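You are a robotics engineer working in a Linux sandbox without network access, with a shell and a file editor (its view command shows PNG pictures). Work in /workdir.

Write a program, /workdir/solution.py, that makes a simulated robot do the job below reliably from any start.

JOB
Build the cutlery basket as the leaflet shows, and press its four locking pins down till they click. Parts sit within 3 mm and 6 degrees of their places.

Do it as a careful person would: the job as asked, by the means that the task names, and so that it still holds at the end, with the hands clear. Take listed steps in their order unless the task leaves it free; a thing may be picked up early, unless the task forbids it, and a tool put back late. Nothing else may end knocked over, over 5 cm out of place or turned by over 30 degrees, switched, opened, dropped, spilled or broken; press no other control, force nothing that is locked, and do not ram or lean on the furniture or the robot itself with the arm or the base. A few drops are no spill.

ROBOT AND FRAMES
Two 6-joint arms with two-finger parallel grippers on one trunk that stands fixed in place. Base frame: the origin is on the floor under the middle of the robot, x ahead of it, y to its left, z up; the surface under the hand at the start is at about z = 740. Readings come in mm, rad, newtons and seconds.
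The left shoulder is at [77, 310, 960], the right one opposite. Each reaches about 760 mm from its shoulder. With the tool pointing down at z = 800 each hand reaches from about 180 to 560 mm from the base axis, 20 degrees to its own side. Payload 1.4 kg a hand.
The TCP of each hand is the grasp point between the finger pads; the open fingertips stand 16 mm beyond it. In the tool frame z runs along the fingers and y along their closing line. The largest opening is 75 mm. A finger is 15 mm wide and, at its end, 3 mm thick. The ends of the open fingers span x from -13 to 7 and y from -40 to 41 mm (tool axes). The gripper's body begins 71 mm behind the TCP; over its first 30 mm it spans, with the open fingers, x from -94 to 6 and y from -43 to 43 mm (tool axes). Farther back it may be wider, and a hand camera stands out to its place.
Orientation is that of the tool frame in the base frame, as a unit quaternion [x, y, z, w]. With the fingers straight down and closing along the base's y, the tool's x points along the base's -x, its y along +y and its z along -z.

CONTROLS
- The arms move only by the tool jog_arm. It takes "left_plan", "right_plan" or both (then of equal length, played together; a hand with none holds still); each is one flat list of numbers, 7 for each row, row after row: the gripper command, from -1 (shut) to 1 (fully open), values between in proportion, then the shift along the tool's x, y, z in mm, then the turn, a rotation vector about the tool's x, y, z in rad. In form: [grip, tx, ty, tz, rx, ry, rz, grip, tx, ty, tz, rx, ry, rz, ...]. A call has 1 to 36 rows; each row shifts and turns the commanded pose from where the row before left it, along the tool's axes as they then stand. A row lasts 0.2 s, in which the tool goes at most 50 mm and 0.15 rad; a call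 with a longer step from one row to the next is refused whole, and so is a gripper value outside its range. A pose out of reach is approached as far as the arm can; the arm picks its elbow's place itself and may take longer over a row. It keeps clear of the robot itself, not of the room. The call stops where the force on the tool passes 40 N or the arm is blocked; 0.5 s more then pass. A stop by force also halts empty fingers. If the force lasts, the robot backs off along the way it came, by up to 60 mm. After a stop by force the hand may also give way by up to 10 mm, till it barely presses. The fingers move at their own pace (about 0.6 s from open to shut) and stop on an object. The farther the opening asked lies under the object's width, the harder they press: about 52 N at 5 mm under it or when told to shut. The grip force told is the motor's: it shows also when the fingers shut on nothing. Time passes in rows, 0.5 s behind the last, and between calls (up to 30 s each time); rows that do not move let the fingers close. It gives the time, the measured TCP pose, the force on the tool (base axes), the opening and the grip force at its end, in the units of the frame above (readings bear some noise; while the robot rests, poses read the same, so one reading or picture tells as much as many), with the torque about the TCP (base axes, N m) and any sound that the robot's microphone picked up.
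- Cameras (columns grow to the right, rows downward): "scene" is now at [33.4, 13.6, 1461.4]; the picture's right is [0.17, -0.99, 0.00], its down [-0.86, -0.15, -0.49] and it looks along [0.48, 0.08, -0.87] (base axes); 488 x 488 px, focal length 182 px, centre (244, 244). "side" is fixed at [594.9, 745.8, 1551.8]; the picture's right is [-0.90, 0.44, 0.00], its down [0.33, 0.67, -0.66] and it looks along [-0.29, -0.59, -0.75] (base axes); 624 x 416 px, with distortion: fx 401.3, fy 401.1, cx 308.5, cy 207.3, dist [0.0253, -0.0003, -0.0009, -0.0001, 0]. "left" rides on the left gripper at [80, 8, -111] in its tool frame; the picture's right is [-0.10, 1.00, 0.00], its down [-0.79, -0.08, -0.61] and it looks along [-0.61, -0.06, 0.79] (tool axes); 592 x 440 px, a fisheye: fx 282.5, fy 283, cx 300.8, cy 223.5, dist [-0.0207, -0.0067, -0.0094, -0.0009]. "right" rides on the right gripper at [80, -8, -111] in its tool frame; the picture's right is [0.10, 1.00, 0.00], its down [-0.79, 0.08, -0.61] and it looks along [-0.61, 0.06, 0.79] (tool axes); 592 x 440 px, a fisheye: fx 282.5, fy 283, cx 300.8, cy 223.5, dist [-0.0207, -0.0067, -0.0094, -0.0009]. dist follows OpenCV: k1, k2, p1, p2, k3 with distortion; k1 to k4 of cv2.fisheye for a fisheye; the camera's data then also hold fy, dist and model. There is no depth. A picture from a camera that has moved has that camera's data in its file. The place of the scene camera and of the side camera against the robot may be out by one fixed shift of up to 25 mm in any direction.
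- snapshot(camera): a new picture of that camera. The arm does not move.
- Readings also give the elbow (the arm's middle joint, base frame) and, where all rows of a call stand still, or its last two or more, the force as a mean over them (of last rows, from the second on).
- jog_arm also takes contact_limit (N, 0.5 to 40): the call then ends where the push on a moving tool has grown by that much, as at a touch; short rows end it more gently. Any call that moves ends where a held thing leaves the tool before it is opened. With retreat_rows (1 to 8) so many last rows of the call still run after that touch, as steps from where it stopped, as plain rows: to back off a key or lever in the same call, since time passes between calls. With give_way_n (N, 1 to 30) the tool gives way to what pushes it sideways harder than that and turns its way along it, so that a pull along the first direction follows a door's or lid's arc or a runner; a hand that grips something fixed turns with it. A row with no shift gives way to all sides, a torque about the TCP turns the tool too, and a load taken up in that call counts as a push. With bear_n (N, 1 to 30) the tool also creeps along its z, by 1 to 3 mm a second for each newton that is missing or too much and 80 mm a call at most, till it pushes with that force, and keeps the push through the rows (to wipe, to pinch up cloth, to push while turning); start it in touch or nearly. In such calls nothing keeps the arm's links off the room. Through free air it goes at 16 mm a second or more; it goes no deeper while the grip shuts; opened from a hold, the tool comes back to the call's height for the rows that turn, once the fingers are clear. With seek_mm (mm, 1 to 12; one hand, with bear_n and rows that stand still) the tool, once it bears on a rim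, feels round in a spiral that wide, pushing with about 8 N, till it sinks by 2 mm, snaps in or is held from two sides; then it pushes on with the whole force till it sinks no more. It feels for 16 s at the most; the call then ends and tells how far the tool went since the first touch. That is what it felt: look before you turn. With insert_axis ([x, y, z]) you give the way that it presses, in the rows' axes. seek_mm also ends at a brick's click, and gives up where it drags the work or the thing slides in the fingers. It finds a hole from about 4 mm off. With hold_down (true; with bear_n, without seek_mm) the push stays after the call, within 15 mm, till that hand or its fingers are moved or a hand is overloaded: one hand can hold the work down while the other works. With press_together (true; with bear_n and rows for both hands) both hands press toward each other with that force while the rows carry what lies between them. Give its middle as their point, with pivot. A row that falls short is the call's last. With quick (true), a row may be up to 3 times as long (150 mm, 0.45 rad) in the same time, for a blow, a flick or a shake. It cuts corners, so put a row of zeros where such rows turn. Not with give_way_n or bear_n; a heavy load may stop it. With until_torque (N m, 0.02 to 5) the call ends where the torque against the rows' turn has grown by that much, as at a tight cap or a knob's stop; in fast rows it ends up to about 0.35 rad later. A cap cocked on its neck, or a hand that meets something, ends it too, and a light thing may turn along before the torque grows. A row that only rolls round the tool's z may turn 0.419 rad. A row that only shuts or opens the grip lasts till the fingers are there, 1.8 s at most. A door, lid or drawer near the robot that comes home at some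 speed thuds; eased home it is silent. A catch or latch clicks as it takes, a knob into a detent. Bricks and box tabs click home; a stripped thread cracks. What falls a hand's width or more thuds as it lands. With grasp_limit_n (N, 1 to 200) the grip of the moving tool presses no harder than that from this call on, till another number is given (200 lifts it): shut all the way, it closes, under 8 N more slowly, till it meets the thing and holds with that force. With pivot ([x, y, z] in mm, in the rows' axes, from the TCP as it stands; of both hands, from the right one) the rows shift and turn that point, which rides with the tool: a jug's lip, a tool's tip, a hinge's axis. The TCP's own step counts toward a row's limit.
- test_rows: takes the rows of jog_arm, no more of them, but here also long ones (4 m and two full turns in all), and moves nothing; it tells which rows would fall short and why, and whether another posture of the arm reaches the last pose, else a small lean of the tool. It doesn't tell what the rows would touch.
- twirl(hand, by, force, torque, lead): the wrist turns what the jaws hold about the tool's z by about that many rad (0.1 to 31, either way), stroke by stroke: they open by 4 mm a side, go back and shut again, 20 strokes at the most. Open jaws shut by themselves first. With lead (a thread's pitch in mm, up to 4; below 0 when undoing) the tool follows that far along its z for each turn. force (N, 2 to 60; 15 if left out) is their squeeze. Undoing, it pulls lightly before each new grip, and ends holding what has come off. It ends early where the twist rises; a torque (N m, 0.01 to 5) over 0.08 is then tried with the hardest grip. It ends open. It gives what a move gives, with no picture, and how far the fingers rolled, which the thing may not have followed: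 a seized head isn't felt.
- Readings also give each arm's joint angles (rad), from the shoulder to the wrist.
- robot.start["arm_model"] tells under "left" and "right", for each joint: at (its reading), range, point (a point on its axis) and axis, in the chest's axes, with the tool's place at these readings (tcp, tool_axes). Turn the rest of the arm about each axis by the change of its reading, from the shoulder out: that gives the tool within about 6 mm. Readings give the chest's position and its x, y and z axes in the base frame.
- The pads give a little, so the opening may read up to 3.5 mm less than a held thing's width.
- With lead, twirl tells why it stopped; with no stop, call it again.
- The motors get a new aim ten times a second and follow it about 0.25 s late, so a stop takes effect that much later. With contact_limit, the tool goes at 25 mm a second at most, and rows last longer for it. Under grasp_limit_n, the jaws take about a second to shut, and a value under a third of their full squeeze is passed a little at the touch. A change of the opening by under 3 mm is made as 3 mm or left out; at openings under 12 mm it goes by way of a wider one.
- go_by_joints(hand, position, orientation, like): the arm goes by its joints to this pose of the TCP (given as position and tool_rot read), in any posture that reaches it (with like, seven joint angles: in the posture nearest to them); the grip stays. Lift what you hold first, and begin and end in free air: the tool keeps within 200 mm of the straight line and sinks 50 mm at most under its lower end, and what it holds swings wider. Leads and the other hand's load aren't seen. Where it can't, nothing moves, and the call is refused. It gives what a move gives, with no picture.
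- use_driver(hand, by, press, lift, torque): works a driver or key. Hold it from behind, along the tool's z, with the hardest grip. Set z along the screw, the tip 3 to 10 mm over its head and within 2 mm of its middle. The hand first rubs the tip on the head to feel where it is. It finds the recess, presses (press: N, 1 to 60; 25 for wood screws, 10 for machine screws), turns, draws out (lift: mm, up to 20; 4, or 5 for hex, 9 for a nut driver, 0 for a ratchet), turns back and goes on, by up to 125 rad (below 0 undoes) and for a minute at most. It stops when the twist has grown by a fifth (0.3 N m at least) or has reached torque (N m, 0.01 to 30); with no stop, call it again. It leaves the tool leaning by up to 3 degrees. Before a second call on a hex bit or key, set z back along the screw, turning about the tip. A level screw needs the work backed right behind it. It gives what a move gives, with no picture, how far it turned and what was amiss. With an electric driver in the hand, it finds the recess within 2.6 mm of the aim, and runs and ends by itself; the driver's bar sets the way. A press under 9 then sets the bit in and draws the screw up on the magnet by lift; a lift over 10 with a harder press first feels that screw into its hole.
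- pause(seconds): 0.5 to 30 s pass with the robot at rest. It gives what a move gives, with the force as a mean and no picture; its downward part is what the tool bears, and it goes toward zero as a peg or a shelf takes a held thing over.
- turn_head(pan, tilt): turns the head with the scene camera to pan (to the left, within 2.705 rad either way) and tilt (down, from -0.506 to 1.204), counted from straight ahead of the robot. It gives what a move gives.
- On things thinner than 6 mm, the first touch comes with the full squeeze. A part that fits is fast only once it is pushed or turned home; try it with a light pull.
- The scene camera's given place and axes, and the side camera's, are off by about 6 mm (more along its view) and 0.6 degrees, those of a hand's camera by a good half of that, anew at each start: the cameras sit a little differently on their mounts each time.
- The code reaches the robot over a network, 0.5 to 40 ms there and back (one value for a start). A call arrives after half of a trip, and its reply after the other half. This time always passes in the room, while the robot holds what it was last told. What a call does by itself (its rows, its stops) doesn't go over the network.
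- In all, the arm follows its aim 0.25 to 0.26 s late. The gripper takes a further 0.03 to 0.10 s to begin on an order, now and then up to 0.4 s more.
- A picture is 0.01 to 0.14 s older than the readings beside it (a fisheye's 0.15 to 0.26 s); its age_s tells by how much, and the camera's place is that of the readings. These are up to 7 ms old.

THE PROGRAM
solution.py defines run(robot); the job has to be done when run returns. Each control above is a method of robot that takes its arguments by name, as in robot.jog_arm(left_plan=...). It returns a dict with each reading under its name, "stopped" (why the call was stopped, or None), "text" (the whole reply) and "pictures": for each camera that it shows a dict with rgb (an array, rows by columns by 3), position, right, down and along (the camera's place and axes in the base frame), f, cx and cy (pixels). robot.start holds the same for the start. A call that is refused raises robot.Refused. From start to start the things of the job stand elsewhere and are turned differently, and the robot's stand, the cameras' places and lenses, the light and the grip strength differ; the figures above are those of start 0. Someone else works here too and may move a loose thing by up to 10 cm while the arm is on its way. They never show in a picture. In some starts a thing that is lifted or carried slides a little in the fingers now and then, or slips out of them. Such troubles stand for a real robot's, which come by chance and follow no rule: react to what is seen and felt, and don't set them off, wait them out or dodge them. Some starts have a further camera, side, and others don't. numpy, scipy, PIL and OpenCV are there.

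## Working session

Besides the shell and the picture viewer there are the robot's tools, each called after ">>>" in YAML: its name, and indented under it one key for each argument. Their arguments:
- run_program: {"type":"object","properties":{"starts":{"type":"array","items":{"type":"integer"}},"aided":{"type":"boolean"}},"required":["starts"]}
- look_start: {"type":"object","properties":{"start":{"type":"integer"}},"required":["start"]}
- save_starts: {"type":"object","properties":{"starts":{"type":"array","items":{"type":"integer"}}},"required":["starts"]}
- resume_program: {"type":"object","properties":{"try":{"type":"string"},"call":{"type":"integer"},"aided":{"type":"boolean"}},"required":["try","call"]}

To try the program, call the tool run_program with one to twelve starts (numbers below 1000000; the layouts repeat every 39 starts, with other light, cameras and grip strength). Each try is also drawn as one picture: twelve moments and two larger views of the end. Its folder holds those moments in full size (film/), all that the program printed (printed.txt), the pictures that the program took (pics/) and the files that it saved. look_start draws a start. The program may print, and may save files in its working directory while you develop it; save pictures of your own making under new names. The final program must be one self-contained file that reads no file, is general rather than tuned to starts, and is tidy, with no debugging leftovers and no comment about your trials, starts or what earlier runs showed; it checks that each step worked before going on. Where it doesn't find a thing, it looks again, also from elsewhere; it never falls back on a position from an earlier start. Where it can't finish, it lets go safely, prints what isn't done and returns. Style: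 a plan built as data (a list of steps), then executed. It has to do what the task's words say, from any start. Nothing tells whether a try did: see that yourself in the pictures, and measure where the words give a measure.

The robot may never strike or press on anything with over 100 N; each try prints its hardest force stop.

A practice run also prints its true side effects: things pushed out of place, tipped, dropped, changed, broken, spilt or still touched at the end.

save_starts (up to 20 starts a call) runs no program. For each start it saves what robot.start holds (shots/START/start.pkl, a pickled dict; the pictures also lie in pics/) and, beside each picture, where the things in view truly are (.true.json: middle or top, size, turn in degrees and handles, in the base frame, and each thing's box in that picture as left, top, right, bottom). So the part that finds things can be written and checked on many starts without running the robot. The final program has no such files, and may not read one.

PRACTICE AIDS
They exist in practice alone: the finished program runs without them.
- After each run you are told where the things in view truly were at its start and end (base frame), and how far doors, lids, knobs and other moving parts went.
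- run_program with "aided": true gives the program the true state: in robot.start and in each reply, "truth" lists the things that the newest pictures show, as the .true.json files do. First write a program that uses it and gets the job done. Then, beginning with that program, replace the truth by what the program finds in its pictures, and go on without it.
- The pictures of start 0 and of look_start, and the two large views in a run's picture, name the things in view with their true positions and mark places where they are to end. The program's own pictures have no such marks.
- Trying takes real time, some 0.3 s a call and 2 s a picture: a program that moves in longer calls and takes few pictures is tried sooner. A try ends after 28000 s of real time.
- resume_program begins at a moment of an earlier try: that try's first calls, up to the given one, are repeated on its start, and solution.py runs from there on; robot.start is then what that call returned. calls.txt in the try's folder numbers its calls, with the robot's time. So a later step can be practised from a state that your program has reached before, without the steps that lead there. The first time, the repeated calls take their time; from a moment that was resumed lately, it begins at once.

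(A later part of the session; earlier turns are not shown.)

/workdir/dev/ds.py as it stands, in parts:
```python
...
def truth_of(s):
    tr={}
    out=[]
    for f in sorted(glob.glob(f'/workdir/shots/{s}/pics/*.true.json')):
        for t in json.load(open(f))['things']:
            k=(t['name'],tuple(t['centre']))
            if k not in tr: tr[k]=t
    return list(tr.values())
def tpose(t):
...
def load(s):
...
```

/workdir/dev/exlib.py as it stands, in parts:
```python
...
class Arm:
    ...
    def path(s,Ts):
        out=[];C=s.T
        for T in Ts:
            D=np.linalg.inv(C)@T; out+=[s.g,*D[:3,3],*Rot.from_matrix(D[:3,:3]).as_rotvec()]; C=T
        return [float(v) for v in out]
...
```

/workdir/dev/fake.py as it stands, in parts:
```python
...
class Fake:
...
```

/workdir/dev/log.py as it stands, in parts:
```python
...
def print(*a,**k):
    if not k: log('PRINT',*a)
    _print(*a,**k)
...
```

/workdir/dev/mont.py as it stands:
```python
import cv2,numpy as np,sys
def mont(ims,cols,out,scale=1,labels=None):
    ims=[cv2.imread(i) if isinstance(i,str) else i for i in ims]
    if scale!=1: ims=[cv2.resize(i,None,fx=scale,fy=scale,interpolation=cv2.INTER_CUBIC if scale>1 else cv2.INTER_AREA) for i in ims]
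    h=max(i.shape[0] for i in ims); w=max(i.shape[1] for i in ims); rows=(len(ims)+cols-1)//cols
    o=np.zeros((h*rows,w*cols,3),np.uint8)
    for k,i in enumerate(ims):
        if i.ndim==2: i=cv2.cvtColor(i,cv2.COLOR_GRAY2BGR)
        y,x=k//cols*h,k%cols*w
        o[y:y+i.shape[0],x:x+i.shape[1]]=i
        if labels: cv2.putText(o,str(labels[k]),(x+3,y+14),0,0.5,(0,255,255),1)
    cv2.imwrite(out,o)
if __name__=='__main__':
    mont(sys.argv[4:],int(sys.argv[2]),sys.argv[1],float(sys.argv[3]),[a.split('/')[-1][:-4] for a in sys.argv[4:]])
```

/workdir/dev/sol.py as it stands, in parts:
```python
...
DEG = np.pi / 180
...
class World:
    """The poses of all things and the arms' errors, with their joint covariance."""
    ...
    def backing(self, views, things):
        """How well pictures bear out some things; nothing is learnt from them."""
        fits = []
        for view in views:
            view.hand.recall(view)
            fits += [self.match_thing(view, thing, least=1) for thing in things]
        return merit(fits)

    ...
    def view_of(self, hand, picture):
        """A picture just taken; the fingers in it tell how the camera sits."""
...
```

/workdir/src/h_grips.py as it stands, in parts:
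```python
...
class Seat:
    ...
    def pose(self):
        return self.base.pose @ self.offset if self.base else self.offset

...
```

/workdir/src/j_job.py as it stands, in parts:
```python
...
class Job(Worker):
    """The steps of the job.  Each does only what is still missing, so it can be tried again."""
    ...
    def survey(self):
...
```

```bash
cd /workdir/runs/018_start22; sed -n "341,358p;367,380p;387,407p" log.txt | cut -c1-210
```

```text
[781|402] FIT rail seat [348.1  -9.5 857. ] basket
[786|404]   v141 r ba:119/0.79(1.6) ra*:117/0.74(1.5) rel [-0.8  6.3 37.5][-0.1  5.3 40.4] sd [0.4 0.9 1. ] in [ -3.3 -97.3  19.5] 
[788|405]   run 0 [ 3.1 -0.9  6.9] [ 3.6 -0.5  3.2]
[788|406]   v142 r ba:109/0.79 ra*:117/0.75 rel [ 1.   4.  11.9][ 0.4  4.7 15.3] sd [0.3 0.7 0.8] in [ -3.4 -97.3  19.7] 
[791|407]   run 0 [ 2.  -0.2  1.4] [ 1.4 -0.7  0.4]
[791|408]   v143 r ba:109/0.78 ra*:118/0.75 rel [-0.   1.9 17.1][ 0.3  1.5 18.3] sd [0.3 0.5 0.7] in [ -3.5 -97.3  19.8] 
[794|409]   run 0 [-0.7 -0.9  1. ] [ 0.2 -0.2  0.7]
[794|410]   v144 r ba:111/0.78 ra*:118/0.75 rel [ 0.3 -0.9 17.8][-0.3 -0.  18.3] sd [0.3 0.5 0.6] in [ -3.5 -97.3  19.8] 
[796|411]   run 0 [-0.2 -0.7 -0.3] [ 0.3 -0.3 -0.1]
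[796|412]   v145 r ba:111/0.79 ra*:118/0.74 rel [ 0.3  0.1 18.8][ 0.1  0.5 18.8] sd [0.2 0.4 0.5] in [ -3.5 -97.3  19.9] 
[800|413]   run 8 [ 0.  -0.5  1.4] [-0.6 -1.   0.5]
[801|414]   push 3 [346.3  -9.4 855.5] F [ 0.5  0.1 -0.4]
[801|415]   v146 r ba:105/0.73 ra*:117/0.80 rel [-0.9  2.  -0.4][ 0.   0.8 -1.1] sd [0.3 0.5 0.7] in [ -3.3 -97.3  20. ] t-e [-0.5 -0.5  1.7] tilt 1
[802|416]   push 3 [347.4  -9.1 855. ] F [ 0.9 -0.5  1. ]
[805|418]   push 6 [347.9 -10.6 853.8] F [0.9 2.6 4.3]
[807|419]   push 0 [348.9 -10.4 854.7] F [-0.1  2.  -0.1]
[808|420]   grip 32 31.8
[810|422]   v147 r ba:112/0.68(2.1) ra:180/0.80(2.3) rel [-0.2  0.5 -2. ][-0.   0.2 -2.6] sd [0.4 0.4 1.3]  t-e [-0.6 -0.7  1.3] tilt 0
[830|431] FIT pin seat [ 440.6 -136.2  798.4] basket
[834|433]   v151 r ba:159/0.68(3.1) pi*:67/0.67 rel [ -0.6   5.1 111.5] sd [2.  0.7 0.7] in [29.4  1.4 90.4] t-e [-1.4 -0.6  2.2] tilt 1
[836|434]   run 0 [1.9 0.3 3.3] 
[836|435]   v152 r ba:156/0.71 pi*:69/0.55 rel [-0.5  3.9 83.1] sd [0.5 0.3 0.4] in [31.4  1.3 89.2] t-e [-0.6 -0.4  1.6] tilt 2
[839|436]   run 0 [ 0.8 -0.1  0.6] 
[839|437]   v153 r ba:154/0.70 pi*:69/0.55 rel [ 0.2  0.7 85.9] sd [0.4 0.2 0.4] in [31.3  1.3 89.3] t-e [-0.4 -0.8  1.8] tilt 3
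[842|438]   run 9 [ 1.4  0.6 -1.4] 
[844|439]   push 3 [ 435.4 -135.9  857.9] F [2.3 0.7 0.2]
[844|440]   v154 r ba:151/0.71(1.6) pi*:59/0.53 rel [-1.2  4.1 70.2] sd [0.9 0.3 0.5] in [31.3  1.3 89.3] t-e [-1.1 -0.5  1.5] tilt 3
[845|441]   push 0 [ 437.5 -135.   859.4] F [ 1.1  1.1 -0.6]
[849|443]   push 2 [ 438.6 -135.6  793.6] F [ 0.6 -0.4  4.9]
[850|444]   push 0 [ 438.8 -135.6  793.8] F [-0.1 -0.4  3.5]
[851|445]   grip 40 39.6
[853|447]   v155 r ba:164/0.70 raT:71/0.89(2.0) pi:38/0.94(1.0) rel [ 0.  -0.1  6.5] sd [0.4 0.4 0.6]  t-e [-0.9  0.1  1.2] tilt 1
[868|454] FIT pin seat [438.6 118.6 798.7] basket
[874|456]   v158 r pi*:70/0.61(1.2) rel [ -1.    1.7 115.9] sd [0.6 0.7 0.7] in [54.7 -0.3 73.8] t-e [-2.7  0.5 -0.6] tilt 0
[876|457]   run 0 [2.3 1.  4.4] 
[876|458]   RECON pin [13.3 13.3  4.4]
[876|458]   v159 r ba:39/0.75(1.2) pi*:68/0.60 rel [ 12.6 -10.6  86. ] sd [1.  1.1 1.2] in [37.6 -0.5 82.1] t-e [-7.4 -4.5 -4.5] tilt 1
[879|459]   run 0 [29.9 34.1 50.3] 
[879|460]   RECON pin [-17.3 -17.9   2.3]
[879|460]   v160 r ba:131/0.74 pi*:70/0.66 
[883|461]   run 0 [ -2.8  -5.  -11.1] 
[883|462]   v161 r pi*:72/0.67 rel [ 5.2 -3.8 98.6] sd [0.5 0.6 0.4] in [60.6 -0.7 72.1] t-e [-2.7  0.2  1.7] tilt 8
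[886|463]   run 0 [-1.1  0.4 -1.8] 
[886|464]   v162 r pi*:72/0.57 rel [-0.2 -1.5 88.6] sd [0.5 0.5 0.3] in [60.7 -0.7 72. ] t-e [-2.6  0.5  2.7] tilt 7
[889|465]   run 9 [-2.2 -2.6 -2.9] 
[891|466]   push 3 [441.4 120.  862.9] F [ 0.8 -0.6  4.8]
[891|467]   v163 r pi*:64/0.71 rel [ 3.1 -2.8 75.4] sd [0.8 0.8 0.4] in [60.9 -0.8 71.7] t-e [-2.4 -0.3  2. ] tilt 8
[892|468]   push 0 [443.2 120.9 865. ] F [-0.8 -1.2  2.6]
[896|470]   push 2 [474.2 139.6 856.7] F [-2.4 -5.5 12.1]
[898|471]   push 0 [475.8 139.6 857.5] F [-2.5 -5.3 10.5]
[899|472]   grip 40 40.0
[901|474]   TRUEMOVE cutlery basket [347.  -8. 775.] [357.   7. 775.]
[901|474]   v164 r ba:59/0.11! ra:106/0.22! pi:90/0.05! diT:34/0.23! po:32/0.30! rel [ 0.1  0.  68.7] sd [0.4 0.4 2.5]  t-e [ -79.3 -111.4 -111.4] tilt 180
```

```bash
cd /workdir/runs; for d in 018_*; do grep -A1 "RECON" $d/log.txt | grep -v "^--" | paste - - | sed "s/^/$d /; s/rel .*t-e/t-e/; s/  */ /g" | cut -c5-190; done | head -70
```

```text
start1 [185|82] RECON divider tray [-19.3 -13. -0.2]	[185|82] v30 l ba:205/0.04! ra:21/0.08! lo:75/0.91(1.0) diT:32/0.89(2.4) 
start1 [199|89] RECON basket [ 0.6 -18.9 0. ]	[199|89] RECON rail tray [ 19.7 -13. 0. ]
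start1 [199|89] RECON divider tray [-10.5 5.6 -0.2]	[199|89] v32 l ba:290/0.55 lo*:26/0.92 le:59/0.34! t-e [-19.5 1.2 -0.5] tilt 3
start1 [215|99] RECON basket [-4.6 10.2 -0.1]	[215|99] RECON rail tray [-21.8 10.3 0. ]
start1 [215|99] v37 r ba:236/0.58 lo*:79/0.53(1.8) t-e [-24.2 1. -0.4] tilt 0	[220|102] RECON rail tray [19.5 -0.8 -0. ]
start1 [220|102] v38 l ba:248/0.61(1.6) pi:25/0.44! lo*:27/0.44! le:31/0.15! t-e [-25.8 1.3 -1.1] tilt 6	[220|103] RECON rail tray [-20.8 -0.1 0. ]
start1 [220|103] RECON long divider [-29.4 -0.1 -1.1]	[220|103] v39 r ba:239/0.61 lo*:76/0.93 t-e [-0.2 1.3 0.1] tilt 6
start1 [225|107] RECON basket [21.5 -2.8 -0. ]	[225|107] RECON rail tray [18.3 -2.9 0. ]
start1 [225|107] v41 l ba:270/0.75 pi:42/0.15! lo*:26/0.79(1.1) lo:64/0.94(2.5) le:48/0.27! t-e [22.1 0.7 3.8] tilt 1	[238|117] RECON basket [-21.8 -0.4 -0. ]
start1 [238|117] RECON rail tray [-20.6 0.6 0. ]	[238|117] v46 r ba:261/0.58 lo*:88/0.90(3.3) t-e [ 0.1 -0.3 0.9] tilt 1
start1 [244|121] RECON basket [22.4 1. 0.1]	[244|121] RECON rail tray [19.7 0.5 0. ]
start1 [244|121] v48 l ba:263/0.74 pi:58/0.15! lo*:25/0.85 le:48/0.24! t-e [21.1 0.9 0.8] tilt 0	[254|129] RECON basket [-21.4 -0.9 -0. ]
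start1 [254|129] RECON rail tray [-20. -0.1 0. ]	[254|129] v52 r ba:267/0.57 lo*:90/0.93(1.0) t-e [ 0.1 -0.7 0.8] tilt 1
start1 [260|133] RECON rail tray [19.3 0.9 0. ]	[260|133] v54 l ba:259/0.58(1.6) pi:49/0.19! lo*:25/0.86 le:69/0.17! t-e [0. 0.4 0.6] tilt 0
start1 [266|137] RECON basket [21.2 -0.4 0. ]	[266|137] v56 l ba:266/0.74 pi:54/0.19! lo*:25/0.82 le:47/0.19! t-e [21.2 0.7 1.1] tilt 0
start1 [274|143] RECON basket [-20.9 -0.6 -0.1]	[274|143] RECON rail tray [-20.9 0.2 0. ]
start1 [274|143] v59 r ba:265/0.58 lo*:90/0.94 t-e [-0.5 -0.5 0.4] tilt 1	[279|147] RECON basket [21.4 0.8 0.1]
start1 [279|147] RECON rail tray [19.7 0.2 0. ]	[279|147] v61 l ba:263/0.75 pi:44/0.24! lo*:25/0.77 le:46/0.26! t-e [20.8 0.4 0.3] tilt 0
start1 [292|157] RECON basket [-20.5 -0.5 -0. ]	[292|157] RECON rail tray [-20.3 0.2 0. ]
start1 [292|157] v66 r ba:260/0.57 lo*:90/0.94 t-e [-0.2 -0.2 -0.1] tilt 1	[297|161] RECON rail tray [19.8 0.7 0. ]
start1 [297|161] v68 l ba:259/0.58(1.4) pi:52/0.20! lo*:25/0.70 le:69/0.17! t-e [ 0.1 -0.7 0.2] tilt 0	[302|164] RECON basket [17.3 -2. -0.2]
start1 [302|164] v69 l ba:256/0.73 ra:190/0.83(4.2) pi:48/0.32! lo*:25/0.81 le:46/0.23! t-e [19.7 0. 1.8] tilt 1	[302|165] RECON basket [-20.4 0.4 -0. ]
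start1 [302|165] RECON rail tray [-20.6 0.7 0. ]	[302|165] v70 r ba:249/0.59 lo*:84/0.94(1.6) t-e [-0.8 -0.7 -0.1] tilt 1
start1 [308|169] RECON basket [19.7 0.2 -0. ]	[308|169] RECON rail tray [17.4 -0.5 -0. ]
start1 [308|169] v72 l ba:265/0.75 pi:33/0.07! lo*:26/0.76 le:49/0.29! t-e [20.7 -0.5 1.9] tilt 0	[319|177] RECON basket [-19.8 -0.5 -0. ]
start1 [319|177] RECON rail tray [-19.1 0.1 0. ]	[319|177] v76 r ba:264/0.58 lo*:94/0.91(2.2) t-e [ 0. -1.6 0.4] tilt 2
start1 [325|181] RECON basket [19.5 0.4 0. ]	[325|181] RECON rail tray [16.8 -0.4 -0. ]
start1 [325|181] v78 l ba:261/0.74 pi:35/0.08! lo*:26/0.80 le:49/0.25! t-e [20.5 -0.2 1.9] tilt 0	[338|191] RECON basket [-19.3 -1. -0.1]
start1 [338|191] RECON rail tray [-18.8 -0.2 0. ]	[338|191] v83 r ba:264/0.59 lo*:93/0.91(1.5) t-e [-0.6 -2. 0.3] tilt 1
start1 [344|196] RECON basket [18.9 -0.1 0.1]	[344|196] RECON rail tray [16.3 -1.4 0. ]
start1 [344|196] v85 l ba:280/0.72 pi:54/0.30! lo*:27/0.68 le:60/0.27! t-e [20.3 -0.8 0. ] tilt 1	[349|200] RECON basket [-19.2 0.4 -0.1]
start1 [349|200] RECON rail tray [-17.2 1.3 0. ]	[349|200] v87 r ba:235/0.61 lo*:81/0.94(1.1) t-e [-0.1 -1.2 -0.3] tilt 1
start1 [354|203] RECON basket [19.1 0.7 -0.1]	[354|203] RECON rail tray [15.3 0.8 -0. ]
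start1 [354|203] v88 l ba:246/0.76 lo*:25/0.82 le:39/0.21! t-e [19. -0.2 0.2] tilt 1	[354|204] RECON basket [-18.9 -0.7 -0.1]
start1 [354|204] RECON rail tray [-16.1 -0.8 0. ]	[354|204] v89 r ba:220/0.66 lo*:82/0.92 t-e [-0.5 -0.9 0. ] tilt 1
start1 [364|212] RECON basket [19.9 0.6 0.1]	[364|212] RECON rail tray [17.2 0.7 0. ]
start1 [364|212] v91 l ba:230/0.71 lo:78/0.93 le:29/0.25! t-e [-0.5 -0.2 0.1] tilt 0	[373|215] RECON basket [ 8.9 -4.8 0. ]
start1 [373|215] v92 l ba:252/0.55 lo:56/0.71(1.8) diT:27/0.83(2.2) lo:74/0.91(1.5) sh:77/0.71(4.0) sh:55/0.85(3.3) le:46/0.17! t-e [ 6.6 -1.6 -0.5] tilt 0	[400|230] RECON basket [-17.4 
start1 [400|230] RECON rail tray [-11.8 4.5 0. ]	[400|230] RECON long divider [-16.6 0.3 -1.5]
start1 [400|230] v98 r ba:227/0.81 lo*:76/0.96 le:54/0.95(2.2) t-e [ 0.2 -0.5 0.3] tilt 1	[406|233] RECON basket [17.1 0.2 0. ]
start1 [406|233] RECON rail tray [12.1 -0.5 0. ]	[406|233] v99 l ba:242/0.83 lo*:23/0.88 le:33/0.23! t-e [18.2 -1. 0.9] tilt 1
start1 [406|234] RECON basket [-17. -0.5 -0.1]	[406|234] RECON rail tray [-12.7 1.2 0. ]
start1 [406|234] v100 r ba:276/0.78 lo*:85/0.94 t-e [ 1.5 -1.3 0.4] tilt 1	[416|242] RECON rail tray [21.3 -2.4 0. ]
start1 [416|242] v102 l ba:209/0.67(2.3) lo:73/0.84 t-e [ 0.7 -0.9 0.3] tilt 0	[425|245] RECON divider tray [ 8.1 -4.2 0. ]
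start1 [425|245] v103 l ba:177/0.29! ra:23/0.03! lo:30/0.10! sh:83/0.93 le:103/0.51(4.6) 	[444|254] RECON basket [16.8 -3.5 0.1]
start1 [444|254] v106 l ba:384/0.76 sh*:36/0.82 le:92/0.02! t-e [-0.4 -2.4 -0.6] tilt 1	[450|258] RECON basket [2.5 4.7 0.1]
start1 [450|258] v108 l ba:349/0.74 sh*:31/0.84 le:64/0.02! t-e [-1. -1.9 -0.7] tilt 3	[461|265] RECON basket [ 6.7 2.4 -0.1]
start1 [461|265] v111 l ba:330/0.76 ra:130/0.71(4.0) sh*:29/0.77 le:63/0.00! t-e [-0.3 -1.2 -0.2] tilt 1	[520|288] RECON basket [18.8 -0.9 0. ]
start1 [520|288] v117 l ba:285/0.69 sh:37/0.03! le:74/0.07! t-e [-10.3 -1.1 -8.2] tilt 42	
start14 [345|149] RECON long divider [ 0.1 2.3 -0.2]	[345|149] v55 l ba:250/0.67 lo*:33/0.74 le:39/0.34! t-e [ 2.6 0.2 -2.2] tilt 3
start14 [360|158] RECON long divider [-6.2 -2.8 -1.9]	[360|158] v59 l ba:238/0.67 lo*:38/0.80 le:36/0.30! t-e [3.5 1.7 1.1] tilt 0
start14 [360|159] RECON long divider [7.2 2.8 2. ]	[360|159] v60 r ba:263/0.74 lo*:88/0.95 t-e [-0.3 0.2 -1. ] tilt 0
start2 [272|127] RECON divider tray [ 0. -3. -0.]	[272|127] v47 r ba:239/0.51 lo*:64/0.96 t-e [ 1.7 0.7 -0.2] tilt 1
start20 [498|248] RECON divider tray [-3.5 -3.8 -0. ]	[498|248] v92 r ba:281/0.75(1.2) sh*:60/0.81(3.4) t-e [-0.1 0.4 -1.3] tilt 1
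start20 [958|514] RECON pin [ 1.9 2.2 -1.8]	[958|514] v184 l ba:183/0.62(3.9) ra:363/0.72(1.7) pi*:63/0.64 pi:38/0.84(1.5) t-e [-0.6 0. 5.6] tilt 4
start20 [964|517] RECON pin [-0.3 -2.8 0.5]	[964|517] v185 r ba:297/0.70 pi*:58/0.56 t-e [-1.7 -1. 4.4] tilt 1
start22 [876|458] RECON pin [13.3 13.3 4.4]	[876|458] v159 r ba:39/0.75(1.2) pi*:68/0.60 t-e [-7.4 -4.5 -4.5] tilt 1
start22 [879|460] RECON pin [-17.3 -17.9 2.3]	[879|460] v160 r ba:131/0.74 pi*:70/0.66 
start22 [998|512] RECON pin [15.5 15.7 7.5]	[998|512] v178 r ba:40/0.74 ra:97/0.58(2.1) pi*:66/0.65 t-e [-5.9 -4.9 -6.5] tilt 0
start22 [1004|516] RECON pin [-8.2 -6. -5.1]	[1004|516] v180 r ba:149/0.76(1.6) ra:165/0.33! pi*:65/0.71 pi:41/0.38! 
start22 [1030|532] RECON pin [-10.7 -10.9 3.3]	[1030|532] v187 l ba:136/0.62(2.3) pi*:46/0.71 sh:33/0.42! t-e [-0.1 -0.1 -2.1] tilt 8
start22 [1040|540] RECON basket [ 4.8 -2. 0. ]	[1040|540] v191 r ba:35/0.51(1.6) pi*:70/0.53 diT:49/0.96(2.5) t-e [ 3.5 -2.4 -1.3] tilt 1
start22 [1053|550] RECON basket [-5.7 3.4 -0. ]	[1053|550] v196 l ba:141/0.58 pi*:34/0.56 pi:21/0.28! t-e [-2.6 1.8 -1.5] tilt 1
start22 [1119|585] RECON basket [ 1.3 12.7 0.1]	[1119|585] v208 r pi:61/0.85 
start22 [1126|589] RECON basket [ -0.2 -12.6 0.1]	[1126|589] v210 r pi:61/0.85 
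start26 [318|137] RECON long divider [-6.2 2.4 -8.7]	[318|137] v49 l ba:349/0.69(2.4) lo*:58/0.67 t-e [3.3 1.1 4.8] tilt 4
start26 [332|145] RECON long divider [ 6.3 -0.6 7.9]	[332|145] v53 r ba:143/0.62(3.3) lo*:85/0.87 sh:30/0.27! sh:28/0.08! sh:26/0.36! t-e [-0.5 -0.9 -0.6] tilt 5
start30 [164|52] RECON post [-1.1 0.7 -3.8]	[164|52] v21 r ba:97/0.42(1.8) po*:37/0.85 
start30 [173|59] RECON post [ 0.2 -0.9 3.4]	[173|59] v24 r ba:40/0.61 ra:187/0.88(1.5) po*:40/0.83 t-e [ 2.5 -0.5 -1. ] tilt 66
start30 [229|92] RECON post [ 1. -2.9 9.9]	[229|92] v37 r ba:43/0.75(1.3) po*:28/0.79 t-e [ -0.4 1.9 -11.6] tilt 2
```

```bash
cd /workdir/runs/018_start1; n=$(grep -n "TAKE long" log.txt | head -1 | cut -d: -f1); sed -n "$n,\$p" log.txt | grep -v " push\| grip" | sed 's/ sd \[[^]]*\]//; s/  */ /g' | cut -c1-170 | awk 'NR<=26 || (NR>=58 && NR<=135)' | grep -v " run 0"
```

```text
[185|82] RECON divider tray [-19.3 -13. -0.2]
[185|82] v30 l ba:205/0.04! ra:21/0.08! lo:75/0.91(1.0) diT:32/0.89(2.4) 
[188|84] v31 l ba:224/0.03! lo:78/0.91(1.4) le:89/0.46(2.2) 
[192|85] run 22 [-0.3 0.3 0.9] 
[195|87] FIT long divider seat [391.1 -68. 744.1] basket
[199|89] RECON basket [ 0.6 -18.9 0. ]
[199|89] RECON rail tray [ 19.7 -13. 0. ]
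[199|89] RECON divider tray [-10.5 5.6 -0.2]
[199|89] v32 l ba:290/0.55 lo*:26/0.92 le:59/0.34! rel [-2.4 23.5 93.4][-2.4 24.6 93.7] in [ 1.9 0. 69.3] t-e [-19.5 1.2 -0.5] tilt 3
[202|91] v33 l ba:256/0.62(1.3) lo*:26/0.80 le:50/0.39! rel [-0.8 1.1 72. ][-0.8 0.6 71.9] in [ 2. -0. 69.1] t-e [-20.3 1.4 0. ] tilt 0
[205|93] v34 l ba:254/0.63 lo*:25/0.85 le:49/0.36! rel [ 0. 0.9 70.8][ 0. -0.3 70.6] in [ 1.9 0. 69.1] t-e [-20.1 1.1 -0.7] tilt 0
[208|95] v35 l ba:253/0.63 lo*:26/0.69 le:50/0.36! rel [ 0. -1.2 71.2][ 0. -0.6 73.2] in [ 1.5 0. 69.1] t-e [-19.8 1.2 -0.2] tilt 0
[211|97] v36 l ba:253/0.64 lo*:26/0.70 le:52/0.17! rel [ 0.2 -0.2 69.3][ 0.2 0.5 71.3] in [ 1.3 -0. 69.1] t-e [-20. 1. -0.3] tilt 0
[215|99] RECON basket [-4.6 10.2 -0.1]
[215|99] RECON rail tray [-21.8 10.3 0. ]
[215|99] v37 r ba:236/0.58 lo*:79/0.53(1.8) rel [ 3. 1.4 68.7][ 2.9 -1.1 70.2] in [ 1.8 0. 68.8] t-e [-24.2 1. -0.4] tilt 0
[219|100] run 10 [-0.1 0.1 -4.5] [-0.1 1. -4.8]
[220|102] RECON rail tray [19.5 -0.8 -0. ]
[220|102] v38 l ba:248/0.61(1.6) pi:25/0.44! lo*:27/0.44! le:31/0.15! rel [ 0.6 -1.1 55.8][ 0.6 0.9 56.5] in [-0.1 -0. 69.4] t-e [-25.8 1.3 -1.1] tilt 6
[220|103] RECON rail tray [-20.8 -0.1 0. ]
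[220|103] RECON long divider [-29.4 -0.1 -1.1]
[257|131] v53 r ba:254/0.59 lo*:81/0.92(1.2) rel [23.8 -0. 84. ][23.8 -1.5 85.6] in [27.2 -0.3 62.6] t-e [-1. -0.8 0.3] tilt 1
[260|133] RECON rail tray [19.3 0.9 0. ]
[260|133] v54 l ba:259/0.58(1.6) pi:49/0.19! lo*:25/0.86 le:69/0.17! rel [-0.4 -1.6 71.8][-0.4 -0.8 71.2] in [26.8 -0.3 62.3] t-e [0. 0.4 0.6] tilt 0
[263|135] v55 l ba:261/0.58 pi:48/0.22! lo*:25/0.79 le:69/0.15! rel [-1.3 0.4 71.4][-1.3 1.1 71.9] in [26.7 -0.3 62.3] t-e [0.2 0.6 0.4] tilt 0
[266|137] RECON basket [21.2 -0.4 0. ]
[266|137] v56 l ba:266/0.74 pi:54/0.19! lo*:25/0.82 le:47/0.19! rel [-21.3 1.8 72.8][-21.3 1.9 73.1] in [26.6 -0.4 62.5] t-e [21.2 0.7 1.1] tilt 0
[269|139] v57 l ba:259/0.76(1.2) lo*:25/0.84 le:49/0.16! rel [-0.7 2.3 70.5][-0.7 1.7 71.6] in [26.4 -0.4 62.5] t-e [20.7 0.4 1. ] tilt 0
[272|140] run 10 [-3. 4. -3.8] [-2.9 2.8 -7.9]
[274|142] v58 l ba:255/0.75(1.7) pi:65/0.35! lo*:25/0.87 le:48/0.17! rel [ 2.8 -1.3 60.4][ 2.7 -1.4 65.3] in [26.4 -0.4 62.5] t-e [20.8 0.2 1.2] tilt 1
[274|143] RECON basket [-20.9 -0.6 -0.1]
[274|143] RECON rail tray [-20.9 0.2 0. ]
[274|143] v59 r ba:265/0.58 lo*:90/0.94 rel [24. -0.4 60.8][23.9 -1.5 66.5] in [25.8 -0.4 62. ] t-e [-0.5 -0.5 0.4] tilt 1
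[276|145] v60 r ba:270/0.57 lo*:81/0.92(1.1) rel [21.6 1.1 81.3][21.6 0.1 84.7] in [26.4 -0.3 62.8] t-e [-0.4 0.1 0. ] tilt 1
[279|147] RECON basket [21.4 0.8 0.1]
[279|147] RECON rail tray [19.7 0.2 0. ]
[279|147] v61 l ba:263/0.75 pi:44/0.24! lo*:25/0.77 le:46/0.26! rel [-22. -0.7 69.7][-22. -0.9 69.8] in [26. -0.3 62.7] t-e [20.8 0.4 0.3] tilt 0
[282|149] v62 l ba:261/0.76 lo*:25/0.88 le:51/0.24! rel [ 0.2 -1.6 73.9][ 0.2 0.4 75.1] in [25.9 -0.3 62.8] t-e [20.8 0.8 0.6] tilt 0
[284|151] v63 l ba:259/0.76 lo*:25/0.86 le:50/0.23! rel [-0.3 -1.2 73.4][-0.3 -2.3 74.4] in [25.8 -0.3 62.8] t-e [20.3 0.1 0.1] tilt 0
[287|153] v64 l ba:258/0.75 lo*:25/0.82 le:49/0.23! rel [-1.4 -0.5 70.1][-1.4 -0.1 70.9] in [25.7 -0.3 62.9] t-e [20.3 0.8 0.6] tilt 0
[291|154] run 10 [-2.2 1.7 -5. ] [-2.2 2.3 -8.3]
[292|156] v65 l ba:253/0.76(1.7) pi:65/0.34! lo*:25/0.93 le:48/0.23! rel [ 2.2 -2.4 60.8][ 2.1 -2.7 66. ] in [25.6 -0.4 62.9] t-e [20.4 0.5 0.7] tilt 1
[292|157] RECON basket [-20.5 -0.5 -0. ]
[292|157] RECON rail tray [-20.3 0.2 0. ]
[292|157] v66 r ba:260/0.57 lo*:90/0.94 rel [22.6 -1.3 61.8][22.5 -2.8 66.4] in [25.3 -0.4 62.4] t-e [-0.2 -0.2 -0.1] tilt 1
[295|159] v67 r ba:249/0.60 lo*:80/0.93(1.3) rel [20.5 -0.4 83.4][20.5 -2.7 85.8] in [25.5 -0.3 63.4] t-e [-0.5 -0.8 0.5] tilt 1
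[297|161] RECON rail tray [19.8 0.7 0. ]
[297|161] v68 l ba:259/0.58(1.4) pi:52/0.20! lo*:25/0.70 le:69/0.17! rel [ 0.6 1. 71. ][ 0.6 1.2 70.7] in [25.4 -0.4 63.2] t-e [ 0.1 -0.7 0.2] tilt 0
[301|162] run 10 [-2.9 2.4 -2.7] [-2.9 1.9 -6.2]
[302|164] RECON basket [17.3 -2. -0.2]
[302|164] v69 l ba:256/0.73 ra:190/0.83(4.2) pi:48/0.32! lo*:25/0.81 le:46/0.23! rel [-12.9 1.3 59.2][-13. 3.3 65.4] in [25.4 -0.5 63.3] t-e [19.7 0. 1.8] tilt 1
[302|165] RECON basket [-20.4 0.4 -0. ]
[302|165] RECON rail tray [-20.6 0.7 0. ]
[302|165] v70 r ba:249/0.59 lo*:84/0.94(1.6) rel [ 7.5 2.3 60.1][ 7.4 3.3 66.3] in [24.9 -0.4 62.6] t-e [-0.8 -0.7 -0.1] tilt 1
[306|167] v71 r ba:252/0.56 lo*:79/0.94(2.4) rel [ 4.3 6.3 75.8][ 4.3 7.8 78.8] in [26.3 -0.4 64.2] t-e [-1.1 -1.5 -0.2] tilt 1
[308|169] RECON basket [19.7 0.2 -0. ]
[308|169] RECON rail tray [17.4 -0.5 -0. ]
[308|169] v72 l ba:265/0.75 pi:33/0.07! lo*:26/0.76 le:49/0.29! rel [-21.9 -1.2 74.4][-21.9 -0.8 74. ] in [25.9 -0.4 64.3] t-e [20.7 -0.5 1.9] tilt 0
[311|171] v73 l ba:260/0.76(1.8) lo*:26/0.88 le:50/0.26! rel [-2.1 2.1 70.8][-2.1 1.2 72.2] in [25.9 -0.4 64.2] t-e [21.2 -0.2 1.6] tilt 1
[314|173] v74 l ba:260/0.76 lo*:26/0.63 le:50/0.24! rel [-1.9 0.5 72.9][-1.9 0.6 73.6] in [25.9 -0.4 64.2] t-e [20.9 -0.2 1.8] tilt 0
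[318|174] run 10 [-5.7 3.1 -1.2] [-5.7 2. -6. ]
[319|176] v75 l ba:253/0.75(2.4) pi:65/0.32! lo*:26/0.83 le:48/0.24! rel [ 5.7 -2.2 55.6][ 5.6 -1.4 64.4] in [25.7 -0.4 64.1] t-e [20.5 -0.8 2.1] tilt 2
[319|177] RECON basket [-19.8 -0.5 -0. ]
[319|177] RECON rail tray [-19.1 0.1 0. ]
[319|177] v76 r ba:264/0.58 lo*:94/0.91(2.2) rel [26.2 -1. 56.6][26. -1.6 66.7] in [24.4 -0.4 63.1] t-e [ 0. -1.6 0.4] tilt 2
[322|179] v77 r ba:271/0.56 lo*:85/0.93(2.3) rel [22.1 1.6 74. ][22. 0.7 79.6] in [25.5 -0.4 64.8] t-e [-0.5 -1.7 0.3] tilt 1
[325|181] RECON basket [19.5 0.4 0. ]
[325|181] RECON rail tray [16.8 -0.4 -0. ]
[325|181] v78 l ba:261/0.74 pi:35/0.08! lo*:26/0.80 le:49/0.25! rel [-18.7 -2.9 73.7][-18.7 -1.5 72.8] in [25.1 -0.4 64.8] t-e [20.5 -0.2 1.9] tilt 0
[328|183] v79 l ba:259/0.74(3.4) lo*:26/0.80 le:49/0.25! rel [ 0.5 0.7 70. ][ 0.5 0.7 69.6] in [25. -0.4 64.6] t-e [20.3 -1.2 1.2] tilt 0
[330|185] v80 l ba:258/0.75 lo*:26/0.85 le:51/0.25! rel [ 2.1 -2.9 74.2][ 2.1 -2.8 75.4] in [24.9 -0.5 64.5] t-e [20. -0.9 1.3] tilt 0
[333|187] v81 l ba:256/0.76 lo*:26/0.83 le:49/0.26! rel [ 0.5 -2.1 70.8][ 0.5 -2.1 70.2] in [24.9 -0.5 64.5] t-e [20.3 -0.5 1.5] tilt 0
[337|188] run 10 [-3.9 2.4 -2.7] [-3.9 1.5 -7.8]
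[338|190] v82 l ba:250/0.76(1.5) pi:65/0.33! lo*:26/0.85 le:48/0.24! rel [ 5.6 -3.2 57.9][ 5.5 -2.5 65.2] in [24.8 -0.5 64.4] t-e [19.4 -1. 1.5] tilt 1
[338|191] RECON basket [-19.3 -1. -0.1]
[338|191] RECON rail tray [-18.8 -0.2 0. ]
[338|191] v83 r ba:264/0.59 lo*:93/0.91(1.5) rel [25.5 -1.7 59. ][25.4 -2.5 66.6] in [23.9 -0.5 63.5] t-e [-0.6 -2. 0.3] tilt 1
[341|193] v84 r ba:275/0.56 lo*:84/0.94 rel [24.1 -0.4 78.7][24.1 -0.8 84.7] in [24. -0.5 63.2] t-e [-0.5 -1.3 0.4] tilt 1
[341|193] PRINT Setback: the long divider won't go in
[342|194] FIT long divider seat [393. -73.2 744.5] basket
[344|196] RECON basket [18.9 -0.1 0.1]
[344|196] RECON rail tray [16.3 -1.4 0. ]
[344|196] v85 l ba:280/0.72 pi:54/0.30! lo*:27/0.68 le:60/0.27! rel [-21.2 -0. 98.5][-21.2 0.9 99.6] in [23.4 -0.4 63.4] t-e [20.3 -0.8 0. ] tilt 1
```

```bash
cd /workdir/runs/018_start1; n=$(grep -n "TAKE long" log.txt | head -1 | cut -d: -f1); head -$((n+5)) log.txt | grep -v " push\| grip\| run\|TEXT\| rack" | sed 's/ sd \[[^]]*\]//; s/  */ /g; s/rel .*t-e/t-e/' | cut -c1-150; python3 ../../dev/mont.py /tmp/a.png 3 0.75 v005.jpg v006.jpg v007.jpg v029.jpg v030.jpg v032.jpg
```

```text
[10|5] v1 r 
[13|7] v2 r 
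[16|9] v3 r 
[19|11] v4 r 
[26|14] v5 l 
[29|16] v6 l 
[32|18] v7 l 
[32|18] discover basket True [484.3 -36.5 740. ]
[32|18] discover rail True [ 433.5 -337.5 744. ]
[32|18] discover long divider True [476.6 211.5 744. ]
[32|18] discover leaflet True [ 655.3 -114.6 748. ]
[55|21] v8 r pi:25/0.87(1.9) 
[58|23] v9 r 
[62|25] v10 r 
[66|27] v11 r 
[69|29] v12 r 
[72|31] v13 r 
[75|33] v14 r pi:38/0.93(2.2) 
[75|33] loose [(1.0, [514.0, -250.0, 764.0]), (0.45, [213.0, -313.0, 746.0]), (0.45, [210.0, -232.0, 746.0]), (0.42, [275.0, -324.0, 775.0]), (0.38, [
[75|33] POSTS [([356.0, -306.0, 784.0], 0), ([406.0, -305.0, 784.0], 0), ([457.0, -303.0, 784.0], 0), ([514.0, -250.0, 764.0], 64)]
[101|36] v15 r ba:73/0.65(4.5) ra:255/0.80(2.5) po:75/0.93 t-e [-3. -3.3 -2.7] tilt 116
[104|38] v16 r ba:86/0.55(1.0) po:56/0.84 t-e [-3. -2.8 -2.4] tilt 116
[106|40] v17 r ba:84/0.56 po:55/0.79 t-e [-2.9 -2.7 -2.2] tilt 116
[114|43] FIT post seat [ 506. -304.5 784.1] rail tray
[123|46] v18 r ra:265/0.83(3.6) po*:31/0.62(1.0) t-e [-0.6 -3.1 -3.4] tilt 179
[125|48] v19 r po*:31/0.74 t-e [-1.1 -3.1 -3.3] tilt 179
[128|50] v20 r po*:31/0.71 t-e [-0.6 -2.2 -3.3] tilt 179
[131|52] v21 r po*:31/0.73 t-e [ 0. -2.7 -3.2] tilt 179
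[133|54] v22 r po*:31/0.71 t-e [-0.1 -2.5 -2.5] tilt 180
[138|57] v23 r po*:30/0.65 t-e [-0.6 -3.1 -2.3] tilt 180
[148|64] v24 r ra:238/0.84(2.7) le:26/0.98(1.9) po:47/0.59(1.1) t-e [ 0.2 -2.2 -4.3] tilt 180
[154|66] v25 r ba:273/0.65(2.1) lo:47/0.09! po:72/0.79(2.5) t-e [ 5.4 -2.8 -0.1] tilt 0
[157|68] v26 r ba:218/0.60(1.5) lo:33/0.00! t-e [ 5.7 -2.6 -0.2] tilt 0
[160|70] v27 r ba:219/0.63 lo:33/0.02! t-e [ 5.8 -2.6 -0.3] tilt 0
[170|75] TRUEMOVE cutlery basket [491. -43. 775.] [395. -56. 787.]
[170|75] v28 r ba*:147/0.70 ra:255/0.89(2.3) t-e [ 6.2 -1.4 -1.7] tilt 4
[176|79] TRUEMOVE cutlery basket [395. -56. 787.] [403. -44. 775.]
[176|79] v29 r ba:266/0.66(1.2) ra:248/0.89(1.7) lo:37/0.02! t-e [ 7.8 -1.3 -0.1] tilt 0
[185|82] RECON divider tray [-19.3 -13. -0.2]
[185|82] v30 l ba:205/0.04! ra:21/0.08! lo:75/0.91(1.0) diT:32/0.89(2.4) 
[188|84] v31 l ba:224/0.03! lo:78/0.91(1.4) le:89/0.46(2.2) 
```

View /tmp/a.png

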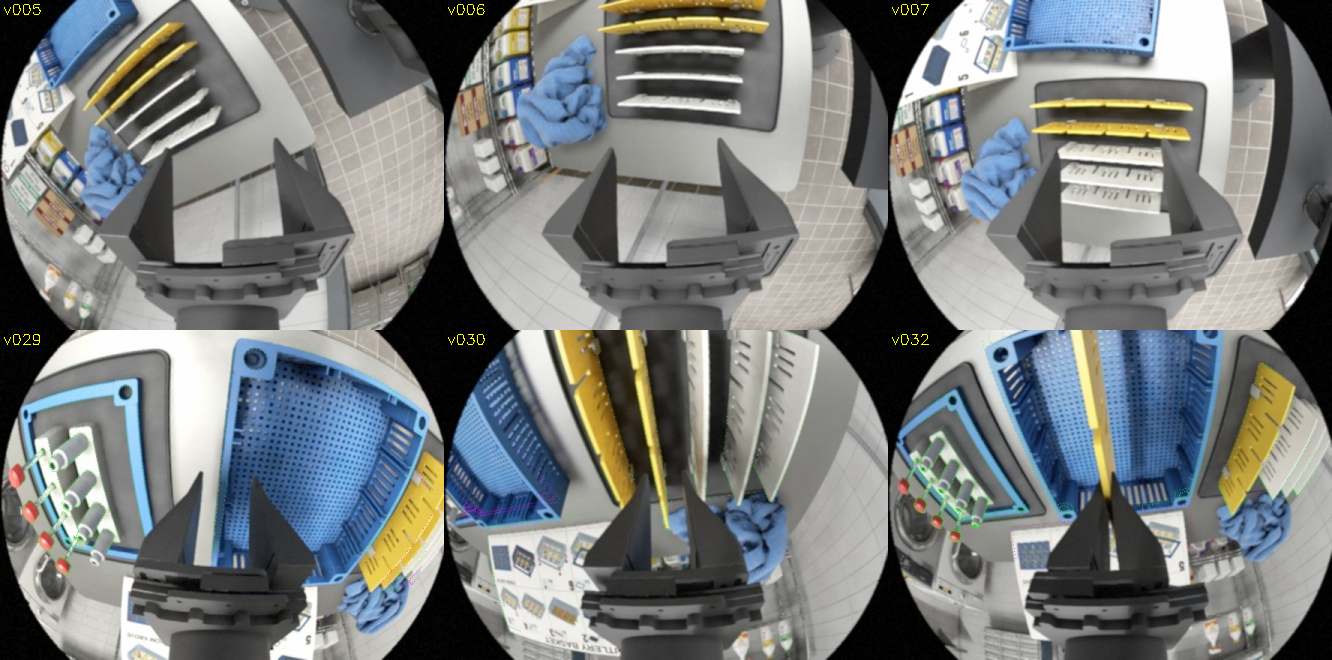

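```bash
cd /workdir/runs/018_start1; ls | grep -v "^v" ; ls pics | head -12; ls pics | wc -l; cat pics/$(ls pics | grep -v true | grep "left.json" | sed -n 2p); echo; head -c 600 calls.txt; du -sh /workdir/runs; df -h /workdir | tail -1
```

```text
calls.txt
film
film.png
log.txt
pics
printed.txt
solution.py
000_left.json
000_left.png
000_right.json
000_right.png
000_scene.json
000_scene.png
000_side.json
000_side.png
006_right.json
006_right.png
008_right.json
008_right.png
258
{"position": [214.5, 263.6, 1138.5], "right": [-0.7915, 0.576, -0.2046], "down": [0.3542, 0.7048, 0.6147], "along": [0.4983, 0.414, -0.7618], "f": 282.5, "cx": 300.8, "cy": 223.5, "fy": 283.0, "dist": [-0.0207, -0.0067, -0.0094, -0.0009], "model": "fisheye", "age_s": 0.175}
1 0.8 s go_by_joints
2 1.5 s go_by_joints
3 4.9 s jog_arm
4 10.0 s jog_arm
5 10.0 s snapshot
6 13.0 s jog_arm
7 13.0 s snapshot
8 16.4 s jog_arm
9 16.4 s snapshot
10 19.1 s jog_arm
11 19.1 s snapshot
12 23.3 s jog_arm
13 26.4 s jog_arm
14 26.4 s snapshot
15 29.4 s jog_arm
16 29.5 s snapshot
17 32.5 s jog_arm
18 32.5 s snapshot
19 49.7 s jog_arm
20 55.3 s jog_arm
21 55.3 s snapshot
22 58.5 s jog_arm
23 58.5 s snapshot
24 62.5 s jog_arm
25 62.5 s snapshot
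26 65.7 s jog_arm
27 65.7 s snapshot
28 68.9 s jog_arm
29 68.9 s snapshot
30 72.0 s jog_arm
31 72.0 s snapshot
32 75.2 s jog_arm
33 75.2 s sna3.1G	/workdir/runs
/dev/vda        252G  4.8G   77G   6% /
```

```bash
cd /workdir/dev; cat > rp.py <<'EOF'
"""Replay of recorded pictures."""
from ds import *
from fake import Fake
def pictures(d):
    for f in sorted(glob.glob(f'/workdir/runs/{d}/pics/*.png'),key=lambda f:int(f.split('/')[-1].split('_')[0])):
        n,side=f.split('/')[-1][:-4].split('_')
        if int(n) and side in('left','right'):
            p=json.load(open(f[:-3]+'json')); p['rgb']=cv2.imread(f)[...,::-1]; yield side,p
def job_of(d):
    s=int(d.split('start')[1]); J=Job(Fake(s if s<42 else s%39)); J.pics=pictures(d); J.s=s%39
    def snap(opening=75):
        side,p=next(J.pics); arm=J.left if side=='left' else J.right
        arm.opening=opening; return J.world.view_of(arm,p)
    J.snap=snap
    J.scan=lambda arm,targets,*a,**k:[snap() for _ in targets]
    for a in J.arms: a.reset_aim=lambda:0
    return J
def errors(J):
    T=[tpose(t) for t in truth_of(J.s)]; out={}
    for t in J.world.things:
        c=[P for k,P in T if k==t.kind and 'tray' not in k]
        if c and not t.lost: out.setdefault(t.kind,[]).append(min(((t.place-P[:3,3]) for P in c),key=norm))
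    return {k:np.mean(v,0) for k,v in out.items()}
EOF
cat > t22.py <<'EOF'
from rp import *
import os
verbose='-v' in sys.argv
if verbose:
    m=World.match_thing
    def mt(w,v,t,least=.35):
        f=m(w,v,t,least)
        if least<1 and f.points>11 and (f.leap>1.5 or not f.used): print('   ',v.hand.side[0],v.pose[:3,3].round(),t.kind,f.points,round(f.support,2),f.used,f.step[:3].round(1),(f.step[3:]/DEG).round(1))
        return f
    World.match_thing=mt
for d in [a for a in sys.argv[1:] if a!='-v']:
    d=os.path.basename(d); J=job_of(d); t=time.time()
    try: J.survey()
    except Trouble as e: print(d,e); continue
    E=errors(J); print(d,*(f'{k[:2]}{(E[k]-E["basket"]).round().astype(int)}' for k in E if k!='basket'),E['basket'].round(),[round(float(J.world.backing([v],J.world.things[:-4])),2) for v in J.views],f'{time.time()-t:.0f}s',flush=True)
EOF
export OPENBLAS_NUM_THREADS=1; python3 t22.py 018_start1 -v | cut -c1-150
```

```text
    r [ 433. -111. 1144.] basket 434 0.72 True [ 1.9 -0.9 -3.7] [-0.8 -1.7 -0.5]
    r [ 255. -284. 1154.] basket 64 0.63 True [-12.3   3.7  -5.8] [-0.2  1.   0.1]
    r [ 395. -327. 1143.] basket 51 0.49 True [-3.  -1.4 -0.5] [-0.1 -0.2  0.1]
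    l [ 211.  265. 1138.] basket 197 0.37 True [-17.4 -13.4  -2. ] [-0.3  0.6 -2.2]
    l [ 357.  144. 1142.] basket 273 0.21 False [ 0.7 -4.9  2.5] [-0.3 -0.5  0.2]
    r [ 257. -283. 1156.] pin 52 0.8 True [ 0.1 -0.4 -0.1] [1.5 1.1 0. ]
    r [ 257. -283. 1156.] pin 57 0.85 True [ 0.6  0.3 -0.1] [2.  0.9 0. ]
    r [ 257. -283. 1156.] pin 58 0.84 True [ 0.3  0.1 -0.1] [1.9 0.9 0. ]
    r [ 257. -283. 1156.] pin 61 0.82 True [ 0.2 -0.4  0.1] [-0.5  2.8 -0. ]
    r [ 395. -327. 1145.] pin 24 0.92 True [-0.6 -0.   0.7] [-0.3 -0.8 -0. ]
    l [ 214.  264. 1138.] long divider 102 0.87 True [0.3 1.5 4.3] [ 0.6 -0.9  0.7]
    l [ 218.  265. 1138.] long divider 102 0.89 True [-0.4  0.2  2.4] [ 0.1 -0.5 -0. ]
    r [ 355. -127. 1152.] long divider 24 0.16 False [ 0.1 -0.  -0. ] [ 0.  -0.1  0.1]
    l [ 219.  264. 1137.] long divider 99 0.91 True [2.8 0.4 2.2] [ 0.1 -1.8  0.1]
    l [ 220.  264. 1136.] divider tray 59 0.88 True [2.  0.2 2.6] [-0.1 -1.4 -0. ]
    l [ 222.  263. 1135.] long divider 97 0.91 True [-0.9 -1.   0.8] [-0.  -1.   0.2]
    l [ 222.  263. 1135.] short divider 141 0.78 True [0.9 0.  0.4] [-0.7 -0.4 -0.3]
    l [ 222.  263. 1135.] short divider 88 0.91 True [-0.2  0.7  0.6] [-1.3 -1.2 -0.5]
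    l [ 223.  263. 1135.] short divider 80 0.91 True [-0.3  0.8  1. ] [-1.4 -1.3 -0.6]
    l [ 372.  293. 1124.] long divider 106 0.9 True [-1.5 -1.5  4.4] [-0.5 -0.7  0.1]
    l [ 374.  292. 1122.] short divider 75 0.91 True [-0.4  0.6  0.9] [ 0.8 -1.2  0.2]
    l [ 368.  142. 1134.] long divider 98 0.0 False [0. 0. 0.] [0. 0. 0.]
    l [ 368.  142. 1134.] divider tray 45 0.36 False [-9.2 -2.9 -1.9] [-0.3  0.9 -0.2]
    l [ 368.  142. 1134.] long divider 88 0.0 False [0. 0. 0.] [0. 0. 0.]
    l [ 368.  142. 1134.] short divider 48 0.06 False [-0.1 -1.7 -0.1] [-0.2  0.  -0.1]
    l [ 368.  142. 1134.] short divider 51 0.18 False [-7.7 -6.3 -3. ] [-0.5  0.5 -0.2]
    l [ 368.  142. 1134.] short divider 47 0.28 False [-10.8  -1.2  -2.5] [-0.1  1.3  0.2]
    r [ 436. -109. 1148.] leaflet 69 0.86 True [-7.8 -1.5 -0.6] [-1.2  0.9  0.4]
    r [ 253. -281. 1156.] leaflet 50 0.98 True [-0.4 -1.6 -2.8] [ 0.3  0.4 -0.1]
    l [ 224.  263. 1133.] leaflet 42 0.65 True [3.5 9.3 1.4] [-0.4 -0.   0.6]
    l [ 367.  141. 1134.] leaflet 39 0.24 False [-1.4 -5.4  0.5] [-0.1  0.  -0.4]
018_start1 ra[ 6 -1  0] pi[7 0 0] lo[36 -7  2] sh[33 -7  1] [-9. 10. -0.] [0.83, 0.8, 0.72, 0.72, 0.73, 0.89, 0.15] 9s
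```

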